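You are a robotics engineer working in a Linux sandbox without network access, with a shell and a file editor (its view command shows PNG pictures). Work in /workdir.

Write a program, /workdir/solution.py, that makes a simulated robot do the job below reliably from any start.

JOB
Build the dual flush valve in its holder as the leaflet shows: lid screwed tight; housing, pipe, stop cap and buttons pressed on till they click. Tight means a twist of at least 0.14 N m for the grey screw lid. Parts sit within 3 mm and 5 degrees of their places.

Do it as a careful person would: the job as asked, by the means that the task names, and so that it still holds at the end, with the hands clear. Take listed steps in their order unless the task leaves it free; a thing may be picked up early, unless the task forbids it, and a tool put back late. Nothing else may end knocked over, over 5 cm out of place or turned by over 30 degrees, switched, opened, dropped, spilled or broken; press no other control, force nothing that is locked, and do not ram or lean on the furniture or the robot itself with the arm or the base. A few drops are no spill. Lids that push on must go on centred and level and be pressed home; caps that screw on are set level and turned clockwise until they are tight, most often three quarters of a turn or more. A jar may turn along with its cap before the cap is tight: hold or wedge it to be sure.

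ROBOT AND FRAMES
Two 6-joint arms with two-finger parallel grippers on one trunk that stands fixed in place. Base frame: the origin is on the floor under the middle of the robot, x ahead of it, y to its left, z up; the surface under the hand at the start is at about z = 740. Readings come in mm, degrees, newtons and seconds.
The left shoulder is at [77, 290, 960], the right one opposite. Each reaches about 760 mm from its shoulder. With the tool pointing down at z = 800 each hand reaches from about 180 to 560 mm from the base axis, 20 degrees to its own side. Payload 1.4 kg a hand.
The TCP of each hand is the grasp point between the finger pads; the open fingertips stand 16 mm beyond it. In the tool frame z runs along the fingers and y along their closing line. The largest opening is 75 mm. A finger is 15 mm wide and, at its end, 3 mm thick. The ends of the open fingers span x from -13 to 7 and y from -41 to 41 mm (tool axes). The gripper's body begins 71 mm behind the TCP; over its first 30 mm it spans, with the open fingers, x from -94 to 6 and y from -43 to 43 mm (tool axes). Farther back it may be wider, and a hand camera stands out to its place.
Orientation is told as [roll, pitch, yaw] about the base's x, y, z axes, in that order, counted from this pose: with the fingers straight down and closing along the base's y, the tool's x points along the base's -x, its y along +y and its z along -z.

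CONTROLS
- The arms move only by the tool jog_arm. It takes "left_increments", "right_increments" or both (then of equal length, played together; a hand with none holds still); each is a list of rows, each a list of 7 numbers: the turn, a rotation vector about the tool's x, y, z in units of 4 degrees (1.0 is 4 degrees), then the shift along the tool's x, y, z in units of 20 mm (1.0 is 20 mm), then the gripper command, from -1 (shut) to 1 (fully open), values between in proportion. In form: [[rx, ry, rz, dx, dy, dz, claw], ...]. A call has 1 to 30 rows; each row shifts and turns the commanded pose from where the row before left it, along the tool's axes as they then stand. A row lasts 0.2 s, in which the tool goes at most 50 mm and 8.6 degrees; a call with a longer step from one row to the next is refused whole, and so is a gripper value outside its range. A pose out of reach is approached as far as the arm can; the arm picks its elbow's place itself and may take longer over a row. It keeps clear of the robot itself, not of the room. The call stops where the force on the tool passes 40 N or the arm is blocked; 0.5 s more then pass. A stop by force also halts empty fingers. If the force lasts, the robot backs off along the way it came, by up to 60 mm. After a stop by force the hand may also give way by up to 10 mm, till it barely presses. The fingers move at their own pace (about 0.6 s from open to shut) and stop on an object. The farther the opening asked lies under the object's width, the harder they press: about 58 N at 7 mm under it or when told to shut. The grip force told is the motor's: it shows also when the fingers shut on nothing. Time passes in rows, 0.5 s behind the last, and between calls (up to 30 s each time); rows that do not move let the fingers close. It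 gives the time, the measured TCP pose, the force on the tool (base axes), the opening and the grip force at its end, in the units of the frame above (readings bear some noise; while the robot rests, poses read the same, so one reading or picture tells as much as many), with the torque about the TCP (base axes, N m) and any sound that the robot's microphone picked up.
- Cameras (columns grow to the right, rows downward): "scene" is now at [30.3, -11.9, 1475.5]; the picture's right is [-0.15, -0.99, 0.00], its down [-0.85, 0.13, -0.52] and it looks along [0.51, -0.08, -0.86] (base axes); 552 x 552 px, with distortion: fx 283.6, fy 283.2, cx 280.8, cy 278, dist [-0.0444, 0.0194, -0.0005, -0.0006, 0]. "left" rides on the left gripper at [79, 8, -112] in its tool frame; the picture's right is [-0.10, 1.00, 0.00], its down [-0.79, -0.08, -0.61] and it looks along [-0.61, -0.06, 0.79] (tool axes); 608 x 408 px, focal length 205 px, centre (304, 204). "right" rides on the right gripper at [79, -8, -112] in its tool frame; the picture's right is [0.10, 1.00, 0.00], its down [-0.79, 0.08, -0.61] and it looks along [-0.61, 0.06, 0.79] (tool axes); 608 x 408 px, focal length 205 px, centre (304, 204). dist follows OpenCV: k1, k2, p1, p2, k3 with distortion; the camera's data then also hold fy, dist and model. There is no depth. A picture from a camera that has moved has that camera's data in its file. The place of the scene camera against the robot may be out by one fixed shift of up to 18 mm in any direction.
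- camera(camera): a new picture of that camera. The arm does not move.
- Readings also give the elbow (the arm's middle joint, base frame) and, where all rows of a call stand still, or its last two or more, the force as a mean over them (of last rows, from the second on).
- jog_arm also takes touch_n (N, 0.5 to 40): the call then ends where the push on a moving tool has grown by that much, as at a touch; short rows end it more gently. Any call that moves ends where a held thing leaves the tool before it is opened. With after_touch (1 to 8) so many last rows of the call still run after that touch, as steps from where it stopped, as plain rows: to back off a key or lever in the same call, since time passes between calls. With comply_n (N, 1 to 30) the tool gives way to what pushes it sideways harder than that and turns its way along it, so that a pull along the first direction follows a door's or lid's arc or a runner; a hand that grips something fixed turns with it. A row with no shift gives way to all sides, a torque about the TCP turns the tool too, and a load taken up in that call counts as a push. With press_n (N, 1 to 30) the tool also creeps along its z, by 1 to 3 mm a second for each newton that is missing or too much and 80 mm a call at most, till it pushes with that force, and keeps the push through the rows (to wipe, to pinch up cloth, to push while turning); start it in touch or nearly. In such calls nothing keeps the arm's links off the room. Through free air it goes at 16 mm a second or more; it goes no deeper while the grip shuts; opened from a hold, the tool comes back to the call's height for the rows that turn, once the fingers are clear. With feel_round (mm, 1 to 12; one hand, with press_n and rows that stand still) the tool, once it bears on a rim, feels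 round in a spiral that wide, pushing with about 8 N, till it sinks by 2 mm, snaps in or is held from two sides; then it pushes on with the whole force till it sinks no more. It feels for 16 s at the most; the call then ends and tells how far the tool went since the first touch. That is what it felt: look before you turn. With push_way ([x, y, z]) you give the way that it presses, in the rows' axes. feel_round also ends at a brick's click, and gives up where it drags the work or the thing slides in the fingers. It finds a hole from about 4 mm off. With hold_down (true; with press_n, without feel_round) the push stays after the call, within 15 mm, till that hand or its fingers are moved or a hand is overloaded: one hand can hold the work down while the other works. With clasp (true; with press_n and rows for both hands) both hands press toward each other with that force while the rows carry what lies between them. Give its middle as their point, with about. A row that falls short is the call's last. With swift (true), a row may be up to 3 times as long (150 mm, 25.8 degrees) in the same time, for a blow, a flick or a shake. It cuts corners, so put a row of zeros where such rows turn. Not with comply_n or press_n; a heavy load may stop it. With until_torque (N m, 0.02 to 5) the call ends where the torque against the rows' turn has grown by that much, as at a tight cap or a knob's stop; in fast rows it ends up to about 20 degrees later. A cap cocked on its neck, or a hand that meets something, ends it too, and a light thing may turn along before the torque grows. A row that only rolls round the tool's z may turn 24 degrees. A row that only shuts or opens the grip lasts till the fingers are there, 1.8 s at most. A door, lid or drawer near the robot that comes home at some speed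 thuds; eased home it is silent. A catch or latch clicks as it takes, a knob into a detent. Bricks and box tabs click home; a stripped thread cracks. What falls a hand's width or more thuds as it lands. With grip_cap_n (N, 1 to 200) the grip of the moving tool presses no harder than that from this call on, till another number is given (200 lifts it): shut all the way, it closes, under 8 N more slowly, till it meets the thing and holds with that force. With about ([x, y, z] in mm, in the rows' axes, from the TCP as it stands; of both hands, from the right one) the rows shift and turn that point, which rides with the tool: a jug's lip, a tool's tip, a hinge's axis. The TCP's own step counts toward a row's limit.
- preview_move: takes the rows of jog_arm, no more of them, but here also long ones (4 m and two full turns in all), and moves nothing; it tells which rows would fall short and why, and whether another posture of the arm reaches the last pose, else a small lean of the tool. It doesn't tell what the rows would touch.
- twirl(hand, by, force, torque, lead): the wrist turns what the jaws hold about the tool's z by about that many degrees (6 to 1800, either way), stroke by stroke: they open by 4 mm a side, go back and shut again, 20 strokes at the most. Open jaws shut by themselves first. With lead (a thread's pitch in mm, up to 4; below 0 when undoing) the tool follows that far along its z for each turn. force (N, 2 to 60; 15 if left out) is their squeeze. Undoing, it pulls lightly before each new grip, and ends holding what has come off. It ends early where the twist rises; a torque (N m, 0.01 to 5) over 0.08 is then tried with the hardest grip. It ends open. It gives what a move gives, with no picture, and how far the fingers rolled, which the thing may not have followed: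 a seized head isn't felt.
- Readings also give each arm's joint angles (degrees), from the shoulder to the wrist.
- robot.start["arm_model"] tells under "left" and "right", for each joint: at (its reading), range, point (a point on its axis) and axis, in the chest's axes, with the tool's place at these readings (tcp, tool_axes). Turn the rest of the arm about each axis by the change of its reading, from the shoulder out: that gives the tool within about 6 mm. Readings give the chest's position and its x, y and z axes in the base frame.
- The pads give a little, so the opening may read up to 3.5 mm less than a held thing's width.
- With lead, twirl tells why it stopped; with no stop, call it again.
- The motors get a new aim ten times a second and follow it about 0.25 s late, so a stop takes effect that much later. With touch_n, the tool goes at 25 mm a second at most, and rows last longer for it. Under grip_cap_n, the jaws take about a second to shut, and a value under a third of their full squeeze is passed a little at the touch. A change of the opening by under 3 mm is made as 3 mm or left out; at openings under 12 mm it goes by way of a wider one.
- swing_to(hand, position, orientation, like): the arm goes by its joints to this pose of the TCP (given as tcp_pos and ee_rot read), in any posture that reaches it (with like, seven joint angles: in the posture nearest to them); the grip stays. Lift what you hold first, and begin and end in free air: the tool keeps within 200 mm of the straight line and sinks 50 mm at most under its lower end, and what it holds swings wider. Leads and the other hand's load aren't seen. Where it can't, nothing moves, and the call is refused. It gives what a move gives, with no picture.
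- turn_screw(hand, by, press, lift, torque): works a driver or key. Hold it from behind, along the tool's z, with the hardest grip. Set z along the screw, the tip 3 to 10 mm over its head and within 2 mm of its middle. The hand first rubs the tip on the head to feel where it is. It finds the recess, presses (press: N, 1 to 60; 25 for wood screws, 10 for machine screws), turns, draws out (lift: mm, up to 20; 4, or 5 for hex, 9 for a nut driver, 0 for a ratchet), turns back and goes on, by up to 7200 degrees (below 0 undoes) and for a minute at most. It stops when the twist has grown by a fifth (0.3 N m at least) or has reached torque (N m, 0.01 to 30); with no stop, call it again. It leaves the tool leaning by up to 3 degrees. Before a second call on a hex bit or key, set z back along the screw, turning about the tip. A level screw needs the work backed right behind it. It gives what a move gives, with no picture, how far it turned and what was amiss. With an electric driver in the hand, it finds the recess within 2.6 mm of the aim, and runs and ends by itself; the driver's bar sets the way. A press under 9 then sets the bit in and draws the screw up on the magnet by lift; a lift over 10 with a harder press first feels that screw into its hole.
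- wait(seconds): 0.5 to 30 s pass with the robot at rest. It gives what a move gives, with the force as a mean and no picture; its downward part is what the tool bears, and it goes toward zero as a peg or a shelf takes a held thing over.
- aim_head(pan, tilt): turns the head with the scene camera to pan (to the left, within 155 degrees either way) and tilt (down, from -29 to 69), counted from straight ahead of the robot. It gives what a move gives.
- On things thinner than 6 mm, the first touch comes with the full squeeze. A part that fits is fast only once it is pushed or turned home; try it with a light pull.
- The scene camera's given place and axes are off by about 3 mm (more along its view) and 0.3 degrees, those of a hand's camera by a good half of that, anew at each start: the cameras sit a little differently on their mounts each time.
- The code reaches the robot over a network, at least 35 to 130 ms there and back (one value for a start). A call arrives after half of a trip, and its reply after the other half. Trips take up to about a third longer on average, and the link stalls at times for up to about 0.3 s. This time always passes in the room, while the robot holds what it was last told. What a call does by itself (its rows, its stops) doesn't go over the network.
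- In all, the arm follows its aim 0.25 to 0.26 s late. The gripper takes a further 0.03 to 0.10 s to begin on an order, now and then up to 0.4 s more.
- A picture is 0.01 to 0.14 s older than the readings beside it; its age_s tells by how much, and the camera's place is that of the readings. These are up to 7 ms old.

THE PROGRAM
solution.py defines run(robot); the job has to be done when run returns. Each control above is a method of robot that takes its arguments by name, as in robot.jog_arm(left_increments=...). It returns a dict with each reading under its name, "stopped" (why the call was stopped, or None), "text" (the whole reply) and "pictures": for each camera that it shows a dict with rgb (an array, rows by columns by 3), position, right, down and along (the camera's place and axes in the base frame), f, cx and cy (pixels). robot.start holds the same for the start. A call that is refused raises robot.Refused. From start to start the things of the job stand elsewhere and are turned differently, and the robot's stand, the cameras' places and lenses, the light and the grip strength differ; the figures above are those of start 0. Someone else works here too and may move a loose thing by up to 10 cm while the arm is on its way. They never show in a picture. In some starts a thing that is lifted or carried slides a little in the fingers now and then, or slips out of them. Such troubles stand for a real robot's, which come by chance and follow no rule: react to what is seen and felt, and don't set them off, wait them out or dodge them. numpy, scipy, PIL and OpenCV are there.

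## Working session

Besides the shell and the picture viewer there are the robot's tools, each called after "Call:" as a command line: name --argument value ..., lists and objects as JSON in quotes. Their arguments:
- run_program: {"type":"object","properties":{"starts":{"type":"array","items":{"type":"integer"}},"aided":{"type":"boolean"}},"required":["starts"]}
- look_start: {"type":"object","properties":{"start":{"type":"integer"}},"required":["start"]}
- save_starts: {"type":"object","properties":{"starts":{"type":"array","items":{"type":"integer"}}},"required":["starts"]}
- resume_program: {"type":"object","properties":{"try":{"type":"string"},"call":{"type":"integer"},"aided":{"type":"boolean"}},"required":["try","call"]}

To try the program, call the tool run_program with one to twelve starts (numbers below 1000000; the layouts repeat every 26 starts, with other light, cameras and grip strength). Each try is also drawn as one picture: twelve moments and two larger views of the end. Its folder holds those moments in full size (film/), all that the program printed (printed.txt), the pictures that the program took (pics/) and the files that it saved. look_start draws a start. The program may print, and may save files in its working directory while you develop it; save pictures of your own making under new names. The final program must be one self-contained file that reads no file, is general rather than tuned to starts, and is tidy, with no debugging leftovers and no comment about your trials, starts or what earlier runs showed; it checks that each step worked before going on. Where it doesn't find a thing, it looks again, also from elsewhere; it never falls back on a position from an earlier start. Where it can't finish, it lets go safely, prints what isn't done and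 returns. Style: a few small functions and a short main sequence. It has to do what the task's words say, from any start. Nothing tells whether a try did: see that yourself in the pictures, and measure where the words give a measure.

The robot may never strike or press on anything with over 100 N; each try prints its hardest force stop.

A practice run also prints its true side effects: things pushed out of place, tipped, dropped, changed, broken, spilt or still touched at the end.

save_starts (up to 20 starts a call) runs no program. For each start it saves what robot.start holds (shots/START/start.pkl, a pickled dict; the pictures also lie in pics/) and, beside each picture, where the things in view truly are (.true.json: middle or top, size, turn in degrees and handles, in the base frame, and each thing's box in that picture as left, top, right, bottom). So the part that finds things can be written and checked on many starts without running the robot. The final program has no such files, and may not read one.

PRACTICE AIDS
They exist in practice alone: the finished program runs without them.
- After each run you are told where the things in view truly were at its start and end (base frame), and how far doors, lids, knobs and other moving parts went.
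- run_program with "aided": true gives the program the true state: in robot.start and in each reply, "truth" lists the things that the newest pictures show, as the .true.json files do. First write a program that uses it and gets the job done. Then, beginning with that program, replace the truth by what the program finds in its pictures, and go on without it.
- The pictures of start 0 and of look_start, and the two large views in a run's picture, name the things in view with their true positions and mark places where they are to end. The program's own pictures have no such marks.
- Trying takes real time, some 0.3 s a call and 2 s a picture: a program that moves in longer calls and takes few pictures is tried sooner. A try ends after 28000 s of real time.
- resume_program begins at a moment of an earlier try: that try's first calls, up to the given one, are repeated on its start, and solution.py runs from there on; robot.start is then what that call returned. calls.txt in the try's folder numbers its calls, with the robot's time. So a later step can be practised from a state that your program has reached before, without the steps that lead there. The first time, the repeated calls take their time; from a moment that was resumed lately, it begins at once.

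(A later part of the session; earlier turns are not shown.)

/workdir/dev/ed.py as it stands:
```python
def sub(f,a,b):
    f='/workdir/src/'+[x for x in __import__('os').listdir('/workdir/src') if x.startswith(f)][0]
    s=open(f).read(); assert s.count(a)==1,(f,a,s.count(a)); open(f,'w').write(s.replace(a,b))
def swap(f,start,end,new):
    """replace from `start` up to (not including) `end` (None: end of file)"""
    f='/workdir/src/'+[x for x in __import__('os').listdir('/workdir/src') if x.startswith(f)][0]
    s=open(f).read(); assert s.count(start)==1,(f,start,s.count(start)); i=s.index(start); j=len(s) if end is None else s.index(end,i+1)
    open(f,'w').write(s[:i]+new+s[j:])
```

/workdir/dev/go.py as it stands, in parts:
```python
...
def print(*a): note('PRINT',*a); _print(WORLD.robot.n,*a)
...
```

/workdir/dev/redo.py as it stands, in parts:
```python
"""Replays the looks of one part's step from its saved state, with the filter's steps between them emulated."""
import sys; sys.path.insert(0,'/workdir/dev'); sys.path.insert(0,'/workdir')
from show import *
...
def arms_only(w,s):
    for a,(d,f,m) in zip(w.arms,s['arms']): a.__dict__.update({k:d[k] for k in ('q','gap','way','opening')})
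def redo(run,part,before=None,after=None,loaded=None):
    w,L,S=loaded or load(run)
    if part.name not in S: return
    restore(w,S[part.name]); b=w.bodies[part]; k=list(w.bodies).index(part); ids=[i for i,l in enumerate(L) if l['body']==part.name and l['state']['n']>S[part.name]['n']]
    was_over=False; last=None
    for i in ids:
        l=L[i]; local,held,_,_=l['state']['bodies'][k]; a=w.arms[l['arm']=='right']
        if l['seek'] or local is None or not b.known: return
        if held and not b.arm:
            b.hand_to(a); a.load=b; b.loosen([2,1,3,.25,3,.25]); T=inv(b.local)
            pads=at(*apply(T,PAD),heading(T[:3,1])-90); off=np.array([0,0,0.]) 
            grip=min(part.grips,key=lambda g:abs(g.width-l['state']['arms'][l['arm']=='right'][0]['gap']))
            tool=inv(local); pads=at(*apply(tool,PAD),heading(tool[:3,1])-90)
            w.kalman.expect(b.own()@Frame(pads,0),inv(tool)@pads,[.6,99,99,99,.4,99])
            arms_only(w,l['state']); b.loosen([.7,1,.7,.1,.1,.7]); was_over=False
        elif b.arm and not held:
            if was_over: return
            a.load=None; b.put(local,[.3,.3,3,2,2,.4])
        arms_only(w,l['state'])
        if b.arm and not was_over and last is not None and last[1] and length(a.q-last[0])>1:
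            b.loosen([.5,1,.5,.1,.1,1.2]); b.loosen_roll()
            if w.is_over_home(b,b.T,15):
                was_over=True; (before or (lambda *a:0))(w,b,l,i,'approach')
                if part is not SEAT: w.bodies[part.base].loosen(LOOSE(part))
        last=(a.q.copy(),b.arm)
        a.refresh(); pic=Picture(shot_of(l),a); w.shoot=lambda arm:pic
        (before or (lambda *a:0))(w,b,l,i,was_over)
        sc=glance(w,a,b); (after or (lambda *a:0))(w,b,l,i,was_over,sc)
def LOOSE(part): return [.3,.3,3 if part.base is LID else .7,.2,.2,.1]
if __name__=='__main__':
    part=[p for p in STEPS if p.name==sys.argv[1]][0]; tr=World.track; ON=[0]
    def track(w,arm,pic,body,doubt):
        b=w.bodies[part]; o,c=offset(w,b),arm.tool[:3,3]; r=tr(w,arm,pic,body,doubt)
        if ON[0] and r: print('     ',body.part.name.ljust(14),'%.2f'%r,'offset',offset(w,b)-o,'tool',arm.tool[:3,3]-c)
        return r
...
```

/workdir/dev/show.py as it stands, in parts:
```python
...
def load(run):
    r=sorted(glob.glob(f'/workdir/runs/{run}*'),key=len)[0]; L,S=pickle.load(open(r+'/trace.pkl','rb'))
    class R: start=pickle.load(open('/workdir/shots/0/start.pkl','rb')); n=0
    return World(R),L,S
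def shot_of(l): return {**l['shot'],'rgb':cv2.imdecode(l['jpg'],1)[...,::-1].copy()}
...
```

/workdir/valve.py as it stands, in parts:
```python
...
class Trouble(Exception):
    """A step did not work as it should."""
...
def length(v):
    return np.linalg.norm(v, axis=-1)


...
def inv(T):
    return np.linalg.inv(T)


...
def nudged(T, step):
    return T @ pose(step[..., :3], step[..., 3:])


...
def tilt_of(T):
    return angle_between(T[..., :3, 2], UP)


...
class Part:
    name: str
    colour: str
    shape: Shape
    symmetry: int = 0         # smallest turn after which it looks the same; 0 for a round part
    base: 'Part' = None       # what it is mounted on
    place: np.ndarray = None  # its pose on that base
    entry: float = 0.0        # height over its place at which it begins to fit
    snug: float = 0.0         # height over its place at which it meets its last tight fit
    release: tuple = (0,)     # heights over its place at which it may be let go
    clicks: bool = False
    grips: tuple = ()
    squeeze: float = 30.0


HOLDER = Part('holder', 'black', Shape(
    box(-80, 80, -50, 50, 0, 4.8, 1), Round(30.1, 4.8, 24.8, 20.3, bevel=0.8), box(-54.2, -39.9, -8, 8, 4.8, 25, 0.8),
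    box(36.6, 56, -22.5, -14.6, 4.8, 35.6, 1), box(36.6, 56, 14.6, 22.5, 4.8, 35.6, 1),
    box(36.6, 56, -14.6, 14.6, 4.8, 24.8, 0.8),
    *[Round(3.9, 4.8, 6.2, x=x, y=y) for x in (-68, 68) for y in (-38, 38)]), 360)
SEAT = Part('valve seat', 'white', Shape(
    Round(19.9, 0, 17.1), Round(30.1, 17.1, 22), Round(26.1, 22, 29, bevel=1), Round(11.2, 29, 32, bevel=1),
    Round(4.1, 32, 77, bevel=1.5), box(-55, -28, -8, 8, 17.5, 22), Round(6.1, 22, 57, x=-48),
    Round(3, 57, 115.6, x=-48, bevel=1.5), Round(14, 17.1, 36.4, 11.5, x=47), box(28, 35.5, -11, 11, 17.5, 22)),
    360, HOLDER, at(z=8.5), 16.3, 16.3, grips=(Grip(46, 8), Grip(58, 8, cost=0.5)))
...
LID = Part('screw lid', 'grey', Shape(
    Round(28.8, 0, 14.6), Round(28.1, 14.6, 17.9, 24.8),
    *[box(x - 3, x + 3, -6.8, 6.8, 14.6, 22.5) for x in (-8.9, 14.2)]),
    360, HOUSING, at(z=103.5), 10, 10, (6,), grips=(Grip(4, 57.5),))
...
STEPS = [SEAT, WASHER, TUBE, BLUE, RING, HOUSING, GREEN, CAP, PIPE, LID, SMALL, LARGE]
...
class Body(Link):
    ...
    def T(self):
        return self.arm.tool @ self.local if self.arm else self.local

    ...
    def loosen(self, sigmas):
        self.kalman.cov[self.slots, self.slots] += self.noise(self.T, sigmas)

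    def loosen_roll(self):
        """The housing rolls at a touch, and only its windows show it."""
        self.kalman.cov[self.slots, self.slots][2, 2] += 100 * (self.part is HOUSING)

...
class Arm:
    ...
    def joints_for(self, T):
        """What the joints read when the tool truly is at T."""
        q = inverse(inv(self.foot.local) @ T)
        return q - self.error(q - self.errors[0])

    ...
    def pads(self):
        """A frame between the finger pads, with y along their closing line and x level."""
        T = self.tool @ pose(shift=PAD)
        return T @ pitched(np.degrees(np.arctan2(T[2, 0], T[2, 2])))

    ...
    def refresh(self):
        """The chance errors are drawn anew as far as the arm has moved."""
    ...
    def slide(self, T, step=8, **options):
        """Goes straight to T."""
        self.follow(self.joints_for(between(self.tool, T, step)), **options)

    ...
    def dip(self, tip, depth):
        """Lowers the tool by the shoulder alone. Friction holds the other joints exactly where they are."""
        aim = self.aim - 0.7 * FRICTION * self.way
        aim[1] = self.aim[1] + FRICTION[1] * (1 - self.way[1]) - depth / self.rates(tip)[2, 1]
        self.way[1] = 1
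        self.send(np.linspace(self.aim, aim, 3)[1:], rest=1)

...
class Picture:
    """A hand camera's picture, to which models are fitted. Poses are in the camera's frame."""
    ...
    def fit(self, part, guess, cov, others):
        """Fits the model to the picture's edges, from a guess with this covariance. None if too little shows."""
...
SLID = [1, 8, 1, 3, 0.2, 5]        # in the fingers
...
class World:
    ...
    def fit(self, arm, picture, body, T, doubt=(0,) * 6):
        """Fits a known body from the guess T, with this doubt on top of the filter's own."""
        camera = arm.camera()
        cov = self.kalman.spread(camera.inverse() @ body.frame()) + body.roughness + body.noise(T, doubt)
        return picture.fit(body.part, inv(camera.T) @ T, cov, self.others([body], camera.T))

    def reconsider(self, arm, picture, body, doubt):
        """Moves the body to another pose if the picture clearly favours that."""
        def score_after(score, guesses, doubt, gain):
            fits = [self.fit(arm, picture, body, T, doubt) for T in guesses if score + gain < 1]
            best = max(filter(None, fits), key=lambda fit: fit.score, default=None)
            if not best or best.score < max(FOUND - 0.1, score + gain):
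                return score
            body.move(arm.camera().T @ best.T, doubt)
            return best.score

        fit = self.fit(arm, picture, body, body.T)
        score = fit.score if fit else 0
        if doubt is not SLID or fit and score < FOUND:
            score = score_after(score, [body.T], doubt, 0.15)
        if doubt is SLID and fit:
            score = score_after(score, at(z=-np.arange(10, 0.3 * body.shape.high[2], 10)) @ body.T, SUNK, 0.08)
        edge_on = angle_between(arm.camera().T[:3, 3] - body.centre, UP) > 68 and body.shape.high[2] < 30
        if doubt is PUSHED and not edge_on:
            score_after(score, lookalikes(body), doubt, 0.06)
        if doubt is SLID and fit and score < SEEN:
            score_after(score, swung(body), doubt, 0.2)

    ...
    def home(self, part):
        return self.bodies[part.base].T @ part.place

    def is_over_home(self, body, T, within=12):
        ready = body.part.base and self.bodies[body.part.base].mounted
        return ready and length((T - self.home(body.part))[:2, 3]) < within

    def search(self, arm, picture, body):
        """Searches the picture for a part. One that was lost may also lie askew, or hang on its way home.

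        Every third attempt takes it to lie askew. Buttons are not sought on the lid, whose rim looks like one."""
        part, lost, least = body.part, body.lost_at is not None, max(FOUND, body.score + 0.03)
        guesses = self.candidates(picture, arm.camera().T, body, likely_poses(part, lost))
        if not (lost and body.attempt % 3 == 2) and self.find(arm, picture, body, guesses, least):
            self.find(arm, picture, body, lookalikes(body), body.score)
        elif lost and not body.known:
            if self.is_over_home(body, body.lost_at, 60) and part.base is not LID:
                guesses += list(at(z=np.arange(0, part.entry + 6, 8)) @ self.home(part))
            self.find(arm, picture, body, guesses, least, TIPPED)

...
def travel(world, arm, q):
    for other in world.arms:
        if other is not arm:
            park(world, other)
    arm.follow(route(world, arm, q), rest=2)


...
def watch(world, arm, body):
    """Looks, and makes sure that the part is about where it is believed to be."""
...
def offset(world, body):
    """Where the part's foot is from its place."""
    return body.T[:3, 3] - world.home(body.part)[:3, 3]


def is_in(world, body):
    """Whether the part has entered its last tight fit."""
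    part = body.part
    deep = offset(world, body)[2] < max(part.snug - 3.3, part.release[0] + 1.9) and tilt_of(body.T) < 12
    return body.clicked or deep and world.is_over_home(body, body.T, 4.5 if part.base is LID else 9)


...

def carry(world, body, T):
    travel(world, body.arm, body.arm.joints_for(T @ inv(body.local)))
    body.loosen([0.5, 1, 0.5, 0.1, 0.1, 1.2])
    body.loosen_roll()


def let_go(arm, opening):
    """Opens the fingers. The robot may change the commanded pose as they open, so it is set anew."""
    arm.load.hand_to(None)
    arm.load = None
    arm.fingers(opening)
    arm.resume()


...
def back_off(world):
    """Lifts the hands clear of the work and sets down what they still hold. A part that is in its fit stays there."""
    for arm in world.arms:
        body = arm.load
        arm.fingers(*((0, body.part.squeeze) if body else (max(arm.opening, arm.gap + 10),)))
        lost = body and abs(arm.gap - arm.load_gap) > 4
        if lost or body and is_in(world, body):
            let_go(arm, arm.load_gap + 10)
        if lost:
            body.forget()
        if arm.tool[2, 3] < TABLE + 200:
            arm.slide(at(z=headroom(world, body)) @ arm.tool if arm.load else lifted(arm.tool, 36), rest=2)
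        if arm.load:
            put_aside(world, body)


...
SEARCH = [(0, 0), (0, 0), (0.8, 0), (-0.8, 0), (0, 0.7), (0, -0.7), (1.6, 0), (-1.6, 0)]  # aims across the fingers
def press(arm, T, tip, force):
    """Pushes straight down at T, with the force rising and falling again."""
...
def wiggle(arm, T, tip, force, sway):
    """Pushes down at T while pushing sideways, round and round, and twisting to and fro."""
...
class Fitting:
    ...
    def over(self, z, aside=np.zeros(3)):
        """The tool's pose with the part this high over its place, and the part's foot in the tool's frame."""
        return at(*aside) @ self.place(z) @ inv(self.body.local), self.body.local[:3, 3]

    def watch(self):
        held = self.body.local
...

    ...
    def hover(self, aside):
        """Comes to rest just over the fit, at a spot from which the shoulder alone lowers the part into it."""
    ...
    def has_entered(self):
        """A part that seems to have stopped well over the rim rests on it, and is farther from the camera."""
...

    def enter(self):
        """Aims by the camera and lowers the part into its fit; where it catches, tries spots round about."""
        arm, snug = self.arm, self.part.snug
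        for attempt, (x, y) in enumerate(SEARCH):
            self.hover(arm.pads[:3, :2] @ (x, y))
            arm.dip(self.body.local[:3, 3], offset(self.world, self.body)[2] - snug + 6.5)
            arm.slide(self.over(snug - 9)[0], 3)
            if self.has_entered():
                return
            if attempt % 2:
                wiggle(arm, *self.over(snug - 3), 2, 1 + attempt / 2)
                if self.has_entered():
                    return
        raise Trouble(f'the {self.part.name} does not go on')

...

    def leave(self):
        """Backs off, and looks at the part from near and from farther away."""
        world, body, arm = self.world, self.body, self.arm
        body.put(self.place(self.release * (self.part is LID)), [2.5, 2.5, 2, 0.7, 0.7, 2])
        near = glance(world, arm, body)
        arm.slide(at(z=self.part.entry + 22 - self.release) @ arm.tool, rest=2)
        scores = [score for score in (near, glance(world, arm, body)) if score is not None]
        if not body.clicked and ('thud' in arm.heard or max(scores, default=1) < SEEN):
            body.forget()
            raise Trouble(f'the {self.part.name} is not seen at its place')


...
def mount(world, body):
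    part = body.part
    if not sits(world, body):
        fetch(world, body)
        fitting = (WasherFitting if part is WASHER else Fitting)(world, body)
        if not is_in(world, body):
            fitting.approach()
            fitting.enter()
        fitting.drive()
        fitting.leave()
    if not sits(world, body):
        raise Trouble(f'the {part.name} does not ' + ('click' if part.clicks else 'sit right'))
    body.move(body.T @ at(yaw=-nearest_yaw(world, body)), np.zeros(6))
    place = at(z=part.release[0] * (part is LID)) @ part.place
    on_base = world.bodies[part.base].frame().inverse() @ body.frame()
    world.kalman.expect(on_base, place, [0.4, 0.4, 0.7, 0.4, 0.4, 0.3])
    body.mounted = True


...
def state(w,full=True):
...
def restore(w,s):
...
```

```bash
cd /workdir && cat > dev/perturb.py <<'E'
# how well a made-up slide in the fingers is caught by the approach's looks
import sys; sys.path.insert(0,'/workdir/dev')
from redo import *
class Stop(Exception): pass
KICKS=([0]*6,[0,3.5,0,0,0,0],[0,-3.5,0,0,0,0],[0,0,0,0,0,4],[0,3,0,0,0,4],[0,-3,0,0,0,4])
def prepare(run,part):
    w,L,S=loaded=load(run); got=[]
    def before(w,b,l,i,over):
        if over=='approach': got.extend([state(w),i]); raise Stop
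    try: redo(None,part,before,None,loaded)
    except Stop: pass
    if not got: return
    s,i=got; k=list(w.bodies).index(part); ls=[l for l in L[i:i+3] if l['body']==part.name and l['state']['bodies'][k][1]]
    restore(w,s); a=w.bodies[part].arm; pics=[]
    for l in ls: arms_only(w,l['state']); pics.append(Picture(shot_of(l),a))
    def trial(kick,extra):
        restore(w,s); b=w.bodies[part]; P=a.pads; b.local=inv(a.tool)@nudged(P,np.array(kick,float))@inv(P)@b.T; b.loosen(extra)
        if part is not SEAT: w.bodies[part.base].loosen(LOOSE(part))
        for l,pic in zip(ls,pics):
            arms_only(w,l['state']); a.refresh(); w.track(a,pic,w.bodies[HOLDER],None)
            for x in (w.bodies[part.base],b): w.track(a,pic,x,SLID if x is b else None)
        return offset(w,b),b.T[:3,2]
    return trial
if __name__=='__main__':
  for name in sys.argv[1].split(','):
    part=[p for p in STEPS if p.name==name][0]; extras=eval(sys.argv[2]); E=[]
    for run in sys.argv[3:]:
        trial=prepare(run,part)
        if not trial: continue
        ref=trial(np.zeros(6),np.zeros(6))[0]
        E.append([[length(trial(k,[0,x[0],0,0,0,x[1]])[0]-ref) for k in KICKS] for x in extras])
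    E=np.array(E); print(name,len(E))
    for x,e in zip(extras,E.swapaxes(0,1)): print('  ',x,'mean',e.mean(0),'max0 %.1f'%e[:,0].max(),'over 2 mm',(e>2).sum(0),flush=True)
E
R="039_start101 039_start102 039_start103 039_start104 039_start105 039_start106 039_start107 042_start112 042_start114 042_start115 042_start116 042_start120"
X="[(0,0),(2.5,2),(4,2),(4,3.5)]"
(python dev/perturb.py "overflow pipe,housing,blue float,stop cap,small button" $X $R > /tmp/r1.txt 2>&1 & python dev/perturb.py "lift tube,valve seat,green float,ring weight,screw lid,large button" $X $R > /tmp/r2.txt 2>&1; wait); cat /tmp/r1.txt /tmp/r2.txt
```

```text
Still running in the background as job /tmp/bash_jobs.1000/68970e4004f3 (pid 16013).
```

```bash
cat /tmp/r1.txt /tmp/r2.txt
```

```text
overflow pipe 12
   (0, 0) mean [0.  2.4 4.8 1.  1.5 0.9] max0 0.0 over 2 mm [ 0  5 11  1  3  1]
   (2.5, 2) mean [0.3 0.8 1.2 0.9 1.3 1.3] max0 1.0 over 2 mm [0 1 2 1 1 2]
   (4, 2) mean [0.3 0.4 1.4 1.2 1.4 1.5] max0 1.0 over 2 mm [0 0 2 1 1 3]
   (4, 3.5) mean [0.3 0.6 1.2 0.7 1.  1.1] max0 0.9 over 2 mm [0 1 2 1 1 2]
housing 12
   (0, 0) mean [0.  1.3 1.1 0.5 1.1 0.7] max0 0.0 over 2 mm [0 3 1 1 2 0]
   (2.5, 2) mean [0.2 0.3 0.5 0.2 0.9 0.3] max0 1.0 over 2 mm [0 0 1 0 1 0]
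   (4, 2) mean [0.2 0.3 0.1 0.2 0.4 0.2] max0 1.0 over 2 mm [0 0 0 0 0 0]
   (4, 3.5) mean [0.2 0.3 0.5 0.2 0.4 0.6] max0 0.9 over 2 mm [0 0 1 0 0 1]
blue float 12
   (0, 0) mean [0.  0.6 0.6 0.2 1.2 0.6] max0 0.0 over 2 mm [0 0 0 0 2 0]
   (2.5, 2) mean [0.2 0.5 0.2 0.2 0.6 0.3] max0 0.9 over 2 mm [0 0 0 0 0 0]
   (4, 2) mean [0.3 0.4 0.2 0.3 0.6 0.4] max0 1.4 over 2 mm [0 0 0 0 0 0]
   (4, 3.5) mean [0.4 0.4 0.3 0.2 0.7 0.4] max0 1.4 over 2 mm [0 0 0 0 0 0]
lift tube 12
   (0, 0) mean [0.  1.  0.8 1.  1.4 0.9] max0 0.0 over 2 mm [0 1 0 2 2 1]
   (2.5, 2) mean [0.4 0.6 0.2 0.5 1.  0.4] max0 1.5 over 2 mm [0 0 0 0 1 0]
   (4, 2) mean [0.5 0.5 0.2 0.5 0.8 0.4] max0 1.5 over 2 mm [0 0 0 0 0 0]
   (4, 3.5) mean [0.5 0.5 0.4 0.5 0.7 0.4] max0 1.5 over 2 mm [0 0 0 0 0 0]
valve seat 11
   (0, 0) mean [0.  0.5 0.5 0.4 0.9 0.4] max0 0.0 over 2 mm [0 0 0 0 0 0]
   (2.5, 2) mean [0.  0.1 0.  0.1 0.5 0.2] max0 0.1 over 2 mm [0 0 0 0 0 0]
   (4, 2) mean [0.  0.  0.  0.1 0.4 0.2] max0 0.1 over 2 mm [0 0 0 0 0 0]
   (4, 3.5) mean [0.  0.1 0.  0.1 0.3 0.2] max0 0.1 over 2 mm [0 0 0 0 0 0]
green float 12
   (0, 0) mean [0.  0.7 0.9 0.9 1.  1. ] max0 0.0 over 2 mm [0 0 0 2 0 1]
   (2.5, 2) mean [0.2 0.5 0.5 0.2 0.7 0.4] max0 0.8 over 2 mm [0 1 0 0 1 0]
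   (4, 2) mean [0.2 0.5 0.3 0.4 0.7 0.3] max0 1.1 over 2 mm [0 1 0 1 1 0]
   (4, 3.5) mean [0.2 0.6 0.2 0.3 0.6 0.3] max0 1.1 over 2 mm [0 1 0 1 1 0]
ring weight 12
   (0, 0) mean [0.  0.3 0.3 0.4 0.9 0.4] max0 0.0 over 2 mm [0 0 0 0 1 0]
   (2.5, 2) mean [0.2 0.1 0.3 0.2 0.5 0.2] max0 0.4 over 2 mm [0 0 0 0 0 0]
   (4, 2) mean [0.2 0.2 0.2 0.2 0.5 0.2] max0 0.6 over 2 mm [0 0 0 0 0 0]
   (4, 3.5) mean [0.2 0.2 0.3 0.1 0.4 0.3] max0 0.6 over 2 mm [0 0 0 0 0 0]
```

```bash
cd /workdir && tail -12 /tmp/r1.txt; tail -11 /tmp/r2.txt; pgrep -f perturb.py | wc -l
```

```text
   (4, 2) mean [0.2 0.3 0.1 0.2 0.4 0.2] max0 1.0 over 2 mm [0 0 0 0 0 0]
   (4, 3.5) mean [0.2 0.3 0.5 0.2 0.4 0.6] max0 0.9 over 2 mm [0 0 1 0 0 1]
blue float 12
   (0, 0) mean [0.  0.6 0.6 0.2 1.2 0.6] max0 0.0 over 2 mm [0 0 0 0 2 0]
   (2.5, 2) mean [0.2 0.5 0.2 0.2 0.6 0.3] max0 0.9 over 2 mm [0 0 0 0 0 0]
   (4, 2) mean [0.3 0.4 0.2 0.3 0.6 0.4] max0 1.4 over 2 mm [0 0 0 0 0 0]
   (4, 3.5) mean [0.4 0.4 0.3 0.2 0.7 0.4] max0 1.4 over 2 mm [0 0 0 0 0 0]
stop cap 12
   (0, 0) mean [0.  0.6 0.5 0.9 1.3 1. ] max0 0.0 over 2 mm [0 0 0 2 1 2]
   (2.5, 2) mean [0.1 0.5 0.5 0.2 0.7 0.5] max0 0.1 over 2 mm [0 0 0 0 0 0]
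   (4, 2) mean [0.1 0.3 0.5 0.2 0.6 0.5] max0 0.3 over 2 mm [0 0 0 0 0 0]
   (4, 3.5) mean [0.1 0.3 0.5 0.2 0.5 0.4] max0 0.3 over 2 mm [0 0 0 0 0 0]
   (4, 3.5) mean [0.  0.1 0.  0.1 0.3 0.2] max0 0.1 over 2 mm [0 0 0 0 0 0]
green float 12
   (0, 0) mean [0.  0.7 0.9 0.9 1.  1. ] max0 0.0 over 2 mm [0 0 0 2 0 1]
   (2.5, 2) mean [0.2 0.5 0.5 0.2 0.7 0.4] max0 0.8 over 2 mm [0 1 0 0 1 0]
   (4, 2) mean [0.2 0.5 0.3 0.4 0.7 0.3] max0 1.1 over 2 mm [0 1 0 1 1 0]
   (4, 3.5) mean [0.2 0.6 0.2 0.3 0.6 0.3] max0 1.1 over 2 mm [0 1 0 1 1 0]
ring weight 12
   (0, 0) mean [0.  0.3 0.3 0.4 0.9 0.4] max0 0.0 over 2 mm [0 0 0 0 1 0]
   (2.5, 2) mean [0.2 0.1 0.3 0.2 0.5 0.2] max0 0.4 over 2 mm [0 0 0 0 0 0]
   (4, 2) mean [0.2 0.2 0.2 0.2 0.5 0.2] max0 0.6 over 2 mm [0 0 0 0 0 0]
   (4, 3.5) mean [0.2 0.2 0.3 0.1 0.4 0.3] max0 0.6 over 2 mm [0 0 0 0 0 0]
2
```

```bash
cd /workdir && PYTHONPATH=dev python - <<'E'
from ed import *
sub('b','''    squeeze: float = 30.0

''','''    squeeze: float = 30.0

    @property
    def inside(self):
        """Height over its place under which it surely is in its last tight fit."""
        return max(0.6 * self.snug - 1.2, 3.6) if self.clicks else max(self.snug - 3.3, self.release[0] + 1.9)

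''')
sub('j','''    part = body.part
    deep = offset(world, body)[2] < max(part.snug - 3.3, part.release[0] + 1.9) and tilt_of(body.T) < 12
    return body.clicked or deep and world.is_over_home(body, body.T, 4.5 if part.base is LID else 9)
''','''    deep = offset(world, body)[2] < body.part.inside and tilt_of(body.T) < 12
    return body.clicked or deep and world.is_over_home(body, body.T, 4.5 if body.part.base is LID else 9)
''')
swap('j','def carry(','def let_go(','''def allow_for_sliding(body):
    """A held part may have slid and turned a little. On a tall one, a small turn moves the foot far."""
    tall = body.shape.high[2] / 100
    body.loosen([0.5, 1 + 2.3 * tall, 0.5, 0.1, 0.1, 1.2 + 0.8 * tall])
    body.loosen_roll()


def carry(world, body, T):
    travel(world, body.arm, body.arm.joints_for(T @ inv(body.local)))
    allow_for_sliding(body)


''')
sub('j','''A part that is in its fit stays there."""''','''A part that holds in its fit stays."""''')
sub('j','''        if lost or body and is_in(world, body):
''','''        if lost or body and (body.clicked if body.part.clicks else is_in(world, body)):
''')
swap('j','    def enter(self):\n        """Aims by','    def leave(self','''    def sinks_in(self):
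        self.arm.slide(self.over(self.part.snug - 9)[0], 3)
        return self.has_entered()

    def look_afresh(self):
        """Lifts the part off the rim, whose edges are easily taken for its own, to see how it is held."""
        self.arm.slide(self.over(self.part.snug + 20)[0], 5, rest=2)
        allow_for_sliding(self.body)
        self.watch()

    def enter(self):
        """Aims by the camera and lowers the part into its fit; where it catches, tries spots round about."""
        world, body, arm, snug = self.world, self.body, self.arm, self.part.snug
        for attempt, (x, y) in enumerate(SEARCH):
            if attempt and attempt % 2 == 0:
                self.look_afresh()
            self.hover(arm.pads[:3, :2] @ (x, y))
            arm.dip(body.local[:3, 3], offset(world, body)[2] - snug + 6.5)
            if self.sinks_in():
                return
            height = min(offset(world, body)[2], snug)
            if attempt % 2 or height < snug - 1.5:
                wiggle(arm, *self.over(height - 3), 2, 1 + attempt / 2)
                if self.sinks_in():
                    return
        raise Trouble(f'the {self.part.name} does not go on')

    def click(self):
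        """Presses ever harder till the part clicks, as long as it is seen to be in its fit."""
        for force in (26, 32, 36):
            if not self.body.clicked:
                press(self.arm, *self.over(0), force)
            if self.body.clicked:
                return
            allow_for_sliding(self.body)
            if not self.has_entered():
                break
        raise Trouble(f'the {self.part.name} does not click')

    def drive(self):
        """Slides the part on as far as the fingers can go with it, presses it home and lets go."""
        arm, z = self.arm, self.release
        arm.slide(self.over(z - 1)[0], 4)
        if offset(self.world, self.body)[2] > z + (4 if self.part.clicks else 2.5):
            wiggle(arm, *self.over(z), 3, 2)
        if self.part.clicks:
            self.click()
        elif z == self.part.release[0]:
            press(arm, *self.over(z), 5)
        let_go(arm, arm.gap + 10)

''')
sub('k','''        raise Trouble(f'the {part.name} does not ' + ('click' if part.clicks else 'sit right'))''','''        raise Trouble(f'the {part.name} does not sit right')''')
sub('g','''        if doubt is SLID and fit:
            score = score_after(score, at''','''        if doubt is SLID and fit and not self.is_at_rim(body):
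            score = score_after(score, at''')
sub('g','''    def search(self, arm, picture, body):''','''    def is_at_rim(self, body):
        return self.is_over_home(body, body.T) and (body.T - self.home(body.part))[2, 3] < body.part.snug + 12

    def search(self, arm, picture, body):''')
E
sed -i 's/b.loosen(\[.5,1,.5,.1,.1,1.2\]); b.loosen_roll()/allow_for_sliding(b)/' dev/redo.py
cat /tmp/r1.txt | tail -5; tail -10 /tmp/r2.txt; pgrep -f perturb.py | wc -l
```

```text
stop cap 12
   (0, 0) mean [0.  0.6 0.5 0.9 1.3 1. ] max0 0.0 over 2 mm [0 0 0 2 1 2]
   (2.5, 2) mean [0.1 0.5 0.5 0.2 0.7 0.5] max0 0.1 over 2 mm [0 0 0 0 0 0]
   (4, 2) mean [0.1 0.3 0.5 0.2 0.6 0.5] max0 0.3 over 2 mm [0 0 0 0 0 0]
   (4, 3.5) mean [0.1 0.3 0.5 0.2 0.5 0.4] max0 0.3 over 2 mm [0 0 0 0 0 0]
green float 12
   (0, 0) mean [0.  0.7 0.9 0.9 1.  1. ] max0 0.0 over 2 mm [0 0 0 2 0 1]
   (2.5, 2) mean [0.2 0.5 0.5 0.2 0.7 0.4] max0 0.8 over 2 mm [0 1 0 0 1 0]
   (4, 2) mean [0.2 0.5 0.3 0.4 0.7 0.3] max0 1.1 over 2 mm [0 1 0 1 1 0]
   (4, 3.5) mean [0.2 0.6 0.2 0.3 0.6 0.3] max0 1.1 over 2 mm [0 1 0 1 1 0]
ring weight 12
   (0, 0) mean [0.  0.3 0.3 0.4 0.9 0.4] max0 0.0 over 2 mm [0 0 0 0 1 0]
   (2.5, 2) mean [0.2 0.1 0.3 0.2 0.5 0.2] max0 0.4 over 2 mm [0 0 0 0 0 0]
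   (4, 2) mean [0.2 0.2 0.2 0.2 0.5 0.2] max0 0.6 over 2 mm [0 0 0 0 0 0]
   (4, 3.5) mean [0.2 0.2 0.3 0.1 0.4 0.3] max0 0.6 over 2 mm [0 0 0 0 0 0]
2
```

```bash
cd /workdir; pkill -f perturb.py; cat src/j_handling.py; cat src/k_job.py
```

```text
# ---------------------------------------------------------------- picking up and setting down

def glance(world, arm, body):
    """Looks at the part, allowing for how it may have moved. Returns its score."""
    if body.arm or not world.is_over_home(body, body.T):
        doubt = SLID if body.arm else PUSHED
    else:
        doubt = None if body.clicked or body.part.colour == 'chrome' else STUCK  # chrome's edges don't tell its height
    return world.look(arm, doubts={body: doubt})[body]


def watch(world, arm, body):
    """Looks, and makes sure that the part is about where it is believed to be."""
    if body.arm and abs(arm.gap - arm.load_gap) > 4:
        raise Trouble(f'the {body.part.name} has slipped from the fingers')
    score = glance(world, arm, body)
    if score is not None and score < (0.3 if body.arm else SEEN):
        if not body.arm:
            body.forget()
        raise Trouble(f'the {body.part.name} is not where it was')


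def offset(world, body):
    """Where the part's foot is from its place."""
    return body.T[:3, 3] - world.home(body.part)[:3, 3]


def is_in(world, body):
    """Whether the part has entered its last tight fit."""
    deep = offset(world, body)[2] < body.part.inside and tilt_of(body.T) < 12
    return body.clicked or deep and world.is_over_home(body, body.T, 4.5 if body.part.base is LID else 9)


def headroom(world, body):
    """How far the part has to be lifted to come free."""
    return max(36, body.part.entry + 16 - offset(world, body)[2]) if world.is_over_home(body, body.T) else 36


def reach_for(world, body, grasp):
    """Comes down on the part from above, correcting the aim by the hand's camera."""
    arm = grasp.arm

    def aim():
        before = body.T
        watch(world, arm, body)
        moved = twist(inv(before @ grasp.T) @ body.T @ grasp.T)
        if length(moved[:3]) > 15 or length(moved[3:]) > 25:
            raise Trouble(f'the {body.part.name} lies differently')
        return body.T @ grasp.T

    arm.opening = min(grasp.width + 16, WIDEST)
    travel(world, arm, arm.joints_for(lifted(body.T @ grasp.T, grasp.rise)))
    body.loosen([0.1, 0.1, 2, 1.5, 1.5, 0.1])
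    T = aim()
    arm.follow(arm.joints_for(lifted(T, np.linspace(grasp.rise, 34, int(grasp.rise / 12)))), rest=0)
    arm.settle(lifted(T, 18), PAD, (2.5, 3))
    arm.settle(aim(), PAD, (1.5, 1))
    T = aim()
    if not arm.is_at(T, PAD, (3, 2)):
        arm.settle(T, PAD, (1.5, 1))


def grip(world, body, grasp):
    arm = grasp.arm
    reach_for(world, body, grasp)
    if sits(world, body):
        raise Trouble(f'the {body.part.name} has settled by itself')
    arm.fingers(0, body.part.squeeze)
    if not (-12 if body.part is WASHER else -5) < arm.gap - grasp.width < 2.5:
        arm.fingers(grasp.width + 16)
        arm.resume()
        body.forget()
        raise Trouble(f'the fingers missed the {body.part.name}')
    body.last_rest = body.T
    body.hand_to(arm)
    arm.load, arm.load_gap, arm.heard = body, arm.gap, ''
    body.loosen([2, 1, 3, 0.25, 3, 0.25])
    pads = at(*apply(grasp.T, PAD), heading(grasp.T[:3, 1]) - 90)
    world.kalman.expect(body.own() @ Frame(pads, 0), inv(grasp.T) @ pads, [0.6, 99, 99, 99, 0.4, 99])


def lift(world, body):
    """Lifts the part clear. One that slides far down in the fingers is put back."""
    arm, held = body.arm, body.local
    arm.slide(at(z=headroom(world, body)) @ arm.tool, rest=2)
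    body.loosen([0.7, 1, 0.7, 0.1, 0.1, 0.7])
    watch(world, arm, body)
    if (apply(arm.tool, PAD) - apply(body.T @ inv(held), PAD))[2] > 11:
        arm.slide(at(z=body.last_rest[2, 3] - body.T[2, 3]) @ arm.tool, 4)
        let_go(arm, arm.gap + 14)
        body.put(body.last_rest, [0.3, 0.3, 3, 2, 2, 0.4])
        raise Trouble(f'the {body.part.name} has slid in the fingers')


def allow_for_sliding(body):
    """A held part may have slid and turned a little. On a tall one, a small turn moves the foot far."""
    tall = body.shape.high[2] / 100
    body.loosen([0.5, 1 + 2.3 * tall, 0.5, 0.1, 0.1, 1.2 + 0.8 * tall])
    body.loosen_roll()


def carry(world, body, T):
    travel(world, body.arm, body.arm.joints_for(T @ inv(body.local)))
    allow_for_sliding(body)


def let_go(arm, opening):
    """Opens the fingers. The robot may change the commanded pose as they open, so it is set anew."""
    arm.load.hand_to(None)
    arm.load = None
    arm.fingers(opening)
    arm.resume()


def set_down(world, body, rest):
    arm, held = body.arm, body.local
    carry(world, body, at(z=36) @ rest)
    glance(world, arm, body)
    if length(twist(inv(held) @ body.local)[:2]) > 12:
        raise Trouble(f'the {body.part.name} has turned in the fingers')
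    tip = apply(body.local, body.shape.middle)
    arm.settle(at(z=6) @ rest @ inv(body.local), tip, (3, 2))
    arm.land(at(z=-2.5) @ rest @ inv(body.local), tip)
    let_go(arm, arm.gap + 14)
    body.put(at(*(body.centre - apply(rest, body.shape.middle))[:2]) @ rest, [0.3, 0.3, 3, 2, 2, 0.4])
    arm.slide(lifted(arm.tool, 36), rest=2)


def fetch(world, body):
    """Picks the part up, setting it down and taking it anew until it is held in a way that can bring it home."""
    for _ in range(5):
        grasp, rest = plan(world, body)
        grip(world, body, grasp)
        if is_in(world, body):
            return
        lift(world, body)
        if rest is None:
            return
        set_down(world, body, rest)
    raise Trouble(f'the {body.part.name} could not be turned the right way')


def put_aside(world, body):
    """Sets a held part down on the table, upright or else as it lay."""
    arm, ways = body.arm, [resting(body.part, 0)] + ([body.last_rest] if tilt_of(body.last_rest) > 75 else [])
    rests = np.vstack([free_rests(world, body, T) for T in ways])
    costs = strain(arm, at(z=2) @ rests @ inv(body.local), arm.gap + 14, 36, Room(world)) + tilt_of(rests) / 30
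    if np.isinf(costs.min(initial=np.inf)):
        raise Trouble(f'there is no room to set the {body.part.name} down')
    set_down(world, body, rests[costs.argmin()])


def back_off(world):
    """Lifts the hands clear of the work and sets down what they still hold. A part that holds in its fit stays."""
    for arm in world.arms:
        body = arm.load
        arm.fingers(*((0, body.part.squeeze) if body else (max(arm.opening, arm.gap + 10),)))
        lost = body and abs(arm.gap - arm.load_gap) > 4
        if lost or body and (body.clicked if body.part.clicks else is_in(world, body)):
            let_go(arm, arm.load_gap + 10)
        if lost:
            body.forget()
        if arm.tool[2, 3] < TABLE + 200:
            arm.slide(at(z=headroom(world, body)) @ arm.tool if arm.load else lifted(arm.tool, 36), rest=2)
        if arm.load:
            put_aside(world, body)


# ---------------------------------------------------------------- fitting a part

HOVER = 2.5  # mm over the fit at which the aim is checked
SEARCH = [(0, 0), (0, 0), (0.8, 0), (-0.8, 0), (0, 0.7), (0, -0.7), (1.6, 0), (-1.6, 0)]  # aims across the fingers


def press(arm, T, tip, force):
    """Pushes straight down at T, with the force rising and falling again."""
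    q, push = arm.joints_for(T), arm.thrust(-force * UP, tip)
    rising = np.r_[np.linspace(0, 1, int(force / 2.5) + 2), 1, 1][:, None]
    falling = np.linspace(0.7, 0, len(rising) // 3 + 1)[:, None]
    arm.follow([q] * len(rising), push=rising * push)
    arm.send(q + arm.sag + falling * (arm.aim - q - arm.sag), rest=1)


def wiggle(arm, T, tip, force, sway):
    """Pushes down at T while pushing sideways, round and round, and twisting to and fro."""
    count = np.arange(26)
    swell = np.interp(count, [0, 18, 23, 25], [0.2, 1, 1, 0])
    forces = stack(sway * swell * np.cos(count), sway * swell * np.sin(count), -force * np.minimum(count / 3, 1))
    path = turned(T, 3 * swell * np.sin(0.7 * count), apply(T, tip))
    arm.follow(arm.joints_for(path), push=arm.thrust(forces, tip))


def nearest_yaw(world, body):
    """Of the ways in which the part may be turned at its place, the nearest to how it is turned now."""
    yaws = home_yaws(body.part)
    return yaws[np.argmax((world.home(body.part) @ at(yaw=yaws))[:, :3, 0] @ body.T[:3, 0])]


def sits(world, body):
    """Whether the part has clicked, or is seen at its place: the lid on its thread, the washer flat on its boss."""
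    part, (x, y, z) = body.part, offset(world, body)
    if part.clicks or not is_in(world, body):
        return body.clicked
    if part is WASHER:
        return z + 22 * RAD * tilt_of(inv(world.home(part)) @ body.T) < 2
    return np.hypot(x, y) < 3 and z < 2.7 + part.release[0]


class Fitting:
    """Brings a held part to its place, turned in the way that suits the arm best."""

    def __init__(self, world, body):
        self.world, self.body, self.part, self.arm = world, body, body.part, body.arm
        self.choose(np.array([nearest_yaw(world, body)]) if is_in(world, body) else home_yaws(self.part))

    def choose(self, yaws):
        tools = self.world.home(self.part) @ at(yaw=yaws) @ inv(self.body.local)
        costs, heights = mounting(self.world, self.arm, self.part, tools, self.arm.gap)
        if np.isinf(costs.min()):
            raise Trouble(f'the {self.part.name} is badly held')
        self.yaw, self.release = yaws[costs.argmin()], heights[costs.argmin()]

    def place(self, z):
        return at(z=z) @ self.world.home(self.part) @ at(yaw=self.yaw)

    def over(self, z, aside=np.zeros(3)):
        """The tool's pose with the part this high over its place, and the part's foot in the tool's frame."""
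        return at(*aside) @ self.place(z) @ inv(self.body.local), self.body.local[:3, 3]

    def watch(self):
        held = self.body.local
        watch(self.world, self.arm, self.body)
        if length(twist(inv(held) @ self.body.local)[:3]) > 6:
            self.choose(np.array([self.yaw]))

    def approach(self):
        """Carries the part to just over its last tight fit."""
        part, arm = self.part, self.arm
        carry(self.world, self.body, self.place(part.entry + 22))
        if part is not SEAT:
            self.world.bodies[part.base].loosen([0.3, 0.3, 3 if part.base is LID else 0.7, 0.2, 0.2, 0.1])
        self.watch()
        if part.entry > part.snug:
            arm.settle(*self.over(part.entry + 6), (2, 3))
            self.watch()
            arm.slide(self.over(part.snug + 16)[0], 5)
        arm.settle(*self.over(part.snug + 7), (2, 2))
        self.watch()

    def hover(self, aside):
        """Comes to rest just over the fit, at a spot from which the shoulder alone lowers the part into it."""
        way = self.arm.rates(self.body.local[:3, 3])[:, 1]
        way = way / way[2]
        for slack in (0.4, 0.5, 0.6):
            self.arm.settle(*self.over(self.part.snug, aside + HOVER * way), (0.3, 1.2), way)
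            self.watch()
            if self.arm.is_at(*self.over(self.part.snug, aside + HOVER * way), (slack, 2), way):
                break

    def has_entered(self):
        """A part that seems to have stopped well over the rim rests on it, and is farther from the camera."""
        world, body = self.world, self.body
        glance(world, self.arm, body)
        high, sight = offset(world, body)[2] - self.part.snug, unit(body.centre - self.arm.camera().T[:3, 3])
        if 2 < high < 7 and sight[2] < -0.5 and not body.clicked:
            body.move(at(*sight * (high - 0.5) / -sight[2]) @ body.T, [0, 0, 0, 0.3, 0, 0.3])
        return is_in(world, body)

    def sinks_in(self):
        self.arm.slide(self.over(self.part.snug - 9)[0], 3)
        return self.has_entered()

    def look_afresh(self):
        """Lifts the part off the rim, whose edges are easily taken for its own, to see how it is held."""
        self.arm.slide(self.over(self.part.snug + 20)[0], 5, rest=2)
        allow_for_sliding(self.body)
        self.watch()

    def enter(self):
        """Aims by the camera and lowers the part into its fit; where it catches, tries spots round about."""
        world, body, arm, snug = self.world, self.body, self.arm, self.part.snug
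        for attempt, (x, y) in enumerate(SEARCH):
            if attempt and attempt % 2 == 0:
                self.look_afresh()
            self.hover(arm.pads[:3, :2] @ (x, y))
            arm.dip(body.local[:3, 3], offset(world, body)[2] - snug + 6.5)
            if self.sinks_in():
                return
            height = min(offset(world, body)[2], snug)
            if attempt % 2 or height < snug - 1.5:
                wiggle(arm, *self.over(height - 3), 2, 1 + attempt / 2)
                if self.sinks_in():
                    return
        raise Trouble(f'the {self.part.name} does not go on')

    def click(self):
        """Presses ever harder till the part clicks, as long as it is seen to be in its fit."""
        for force in (26, 32, 36):
            if not self.body.clicked:
                press(self.arm, *self.over(0), force)
            if self.body.clicked:
                return
            allow_for_sliding(self.body)
            if not self.has_entered():
                break
        raise Trouble(f'the {self.part.name} does not click')

    def drive(self):
        """Slides the part on as far as the fingers can go with it, presses it home and lets go."""
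        arm, z = self.arm, self.release
        arm.slide(self.over(z - 1)[0], 4)
        if offset(self.world, self.body)[2] > z + (4 if self.part.clicks else 2.5):
            wiggle(arm, *self.over(z), 3, 2)
        if self.part.clicks:
            self.click()
        elif z == self.part.release[0]:
            press(arm, *self.over(z), 5)
        let_go(arm, arm.gap + 10)

    def leave(self):
        """Backs off, and looks at the part from near and from farther away."""
        world, body, arm = self.world, self.body, self.arm
        body.put(self.place(self.release * (self.part is LID)), [2.5, 2.5, 2, 0.7, 0.7, 2])
        near = glance(world, arm, body)
        arm.slide(at(z=self.part.entry + 22 - self.release) @ arm.tool, rest=2)
        scores = [score for score in (near, glance(world, arm, body)) if score is not None]
        if not body.clicked and ('thud' in arm.heard or max(scores, default=1) < SEEN):
            body.forget()
            raise Trouble(f'the {self.part.name} is not seen at its place')


class WasherFitting(Fitting):
    """The washer is not round in the grip. Laid off centre on its boss it tips, and then a finger pushes it on."""

    def enter(self):
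        """Its hole is wide of the post."""

    def drive(self):
        """Fingers that stop wide of the washer have met the seat under it, and go again a little higher."""
        arm, across = self.arm, self.arm.pads[:3, 1]
        arm.settle(*self.over(self.release, 3 * across), (0.7, 0.8))
        T, tip = self.over(0, -1.5 * across)
        T = at(z=self.place(0)[2, 3] - apply(T, FINGERTIP)[:, 2].min()) @ T
        let_go(arm, 62)
        for height in (1.9, 3.1, 4.3):
            arm.settle(at(z=height) @ T, tip, (0.7, 0.5))
            with suppress(Trouble):  # the call ends where the washer drops flat between the fingers
                arm.fingers(43, 2)
            pushed = arm.gap < 46
            arm.fingers(60)
            arm.resume()
            if pushed:
                break
# ---------------------------------------------------------------- the lid

TIGHT = 0.17   # N m beyond what the arm's own friction reads
THREAD = 720   # degrees that the lid takes to run down
STROKE_GAP = 70


def plan_stroke(world, body):
    """The arm, its pose on the lid at which a long clockwise stroke begins, and the stroke's angle."""
    poses, costs = grasps(LID)
    room = Room(world, body)
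    costs = np.array([strain(arm, world.home(LID) @ poses[0], STROKE_GAP, 36, room) for arm in world.arms]) + costs
    worst = np.maximum.accumulate([np.roll(costs, count, axis=1) for count in range(8)])
    total = worst[1:] + (20 / np.arange(1, 8)).reshape(-1, 1, 1, 1)
    if np.isinf(total.min()):
        raise Trouble('no arm can turn the lid')
    count, arm, yaw, tilt = np.unravel_index(total.argmin(), total.shape)
    return world.arms[arm], poses[0, yaw, tilt], 15 * (count + 1)


def turn(arm, path, limit, push=0):
    """Goes along the path, 15 degrees at a time, until the twist passes the limit. Returns the twists read."""
    twists = []
    for piece in np.reshape(path[1:], (-1, 2, 6)):
        arm.follow(piece, push=push)
        twists.append(arm.torque)
        if arm.torque > limit:
            break
    return twists


def stroke(arm, path, limit, squeeze):
    """Grips the lid, turns it, lets go and comes back. Returns the twists read."""
    arm.fingers(0, squeeze)
    if abs(arm.gap - LID.grips[0].width) > 3:
        raise Trouble('the fingers missed the lid')
    twists = turn(arm, path, limit, arm.thrust(-2 * UP, PAD))
    arm.fingers(STROKE_GAP)
    arm.resume()
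    arm.follow(path[2 * len(twists) - 1::-1])
    return twists


def tighten(world, body):
    """Screws the lid on until it resists three times running. The grip is light: the pads slide, no thread strips."""
    arm, grasp, sweep = plan_stroke(world, body)
    arm.opening = STROKE_GAP
    travel(world, arm, arm.joints_for(at(z=36) @ world.home(LID) @ grasp))
    world.look(arm, doubts={body: SCREWED})
    start = world.home(LID) @ grasp
    arm.settle(start, PAD)
    path = arm.joints_for(turned(start, np.arange(0, -sweep - 1, -7.5), world.home(LID)[:3, 3]))
    limit, twists = np.median(turn(arm, path, np.inf)) + TIGHT, []
    arm.follow(path[-2::-1])
    while np.count_nonzero(np.greater(twists[-3:], limit)) < 3:
        if 15 * len(twists) > 1.5 * THREAD:
            raise Trouble('the lid does not get tight')
        twists += stroke(arm, path, limit, 16 + max(0, 15 * len(twists) - THREAD - 45) / 15)
    arm.slide(at(z=36) @ arm.tool, rest=2)
    body.put(world.home(LID), [0.5, 0.5, 4, 0.5, 0.5, 2])
    world.look(arm, doubts={body: SCREWED})
    if length(offset(world, body)) > 2.7:
        raise Trouble('the lid does not sit right')


# ---------------------------------------------------------------- the job

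def mount(world, body):
    part = body.part
    if not sits(world, body):
        fetch(world, body)
        fitting = (WasherFitting if part is WASHER else Fitting)(world, body)
        if not is_in(world, body):
            fitting.approach()
            fitting.enter()
        fitting.drive()
        fitting.leave()
    if not sits(world, body):
        raise Trouble(f'the {part.name} does not sit right')
    body.move(body.T @ at(yaw=-nearest_yaw(world, body)), np.zeros(6))
    place = at(z=part.release[0] * (part is LID)) @ part.place
    on_base = world.bodies[part.base].frame().inverse() @ body.frame()
    world.kalman.expect(on_base, place, [0.4, 0.4, 0.7, 0.4, 0.4, 0.3])
    body.mounted = True


def do_step(world, body):
    """Mounts one part, beginning anew after any trouble."""
    for attempt in range(12):
        body.attempt = attempt
        try:
            if attempt:
                back_off(world)
            if not locate(world, body):
                break
            if not body.mounted:
                mount(world, body)
            if body.part is LID:
                tighten(world, body)
            return
        except Trouble as trouble:
            print(f'Trying again: {trouble}.')
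            body.bad_views += [arm.camera().T[:3, 3] for arm in world.arms]
    raise Trouble(f'the {body.part.name} ' + ('could not be mounted' if body.known else 'was not found'))


def run(robot):
    world, to_do = World(robot), list(STEPS)
    try:
        survey(world)
        while to_do:
            do_step(world, world.bodies[to_do[0]])
            to_do.pop(0)
    except (Trouble, robot.Refused) as trouble:
        print(f'Stopped: {trouble}.')
        with suppress(Trouble, robot.Refused):
            back_off(world)
    for arm in world.arms:
        with suppress(Trouble, robot.Refused):
            park(world, arm)
    print('Not done: ' + ', '.join(part.name for part in to_do) if to_do else 'The valve is built.')
```

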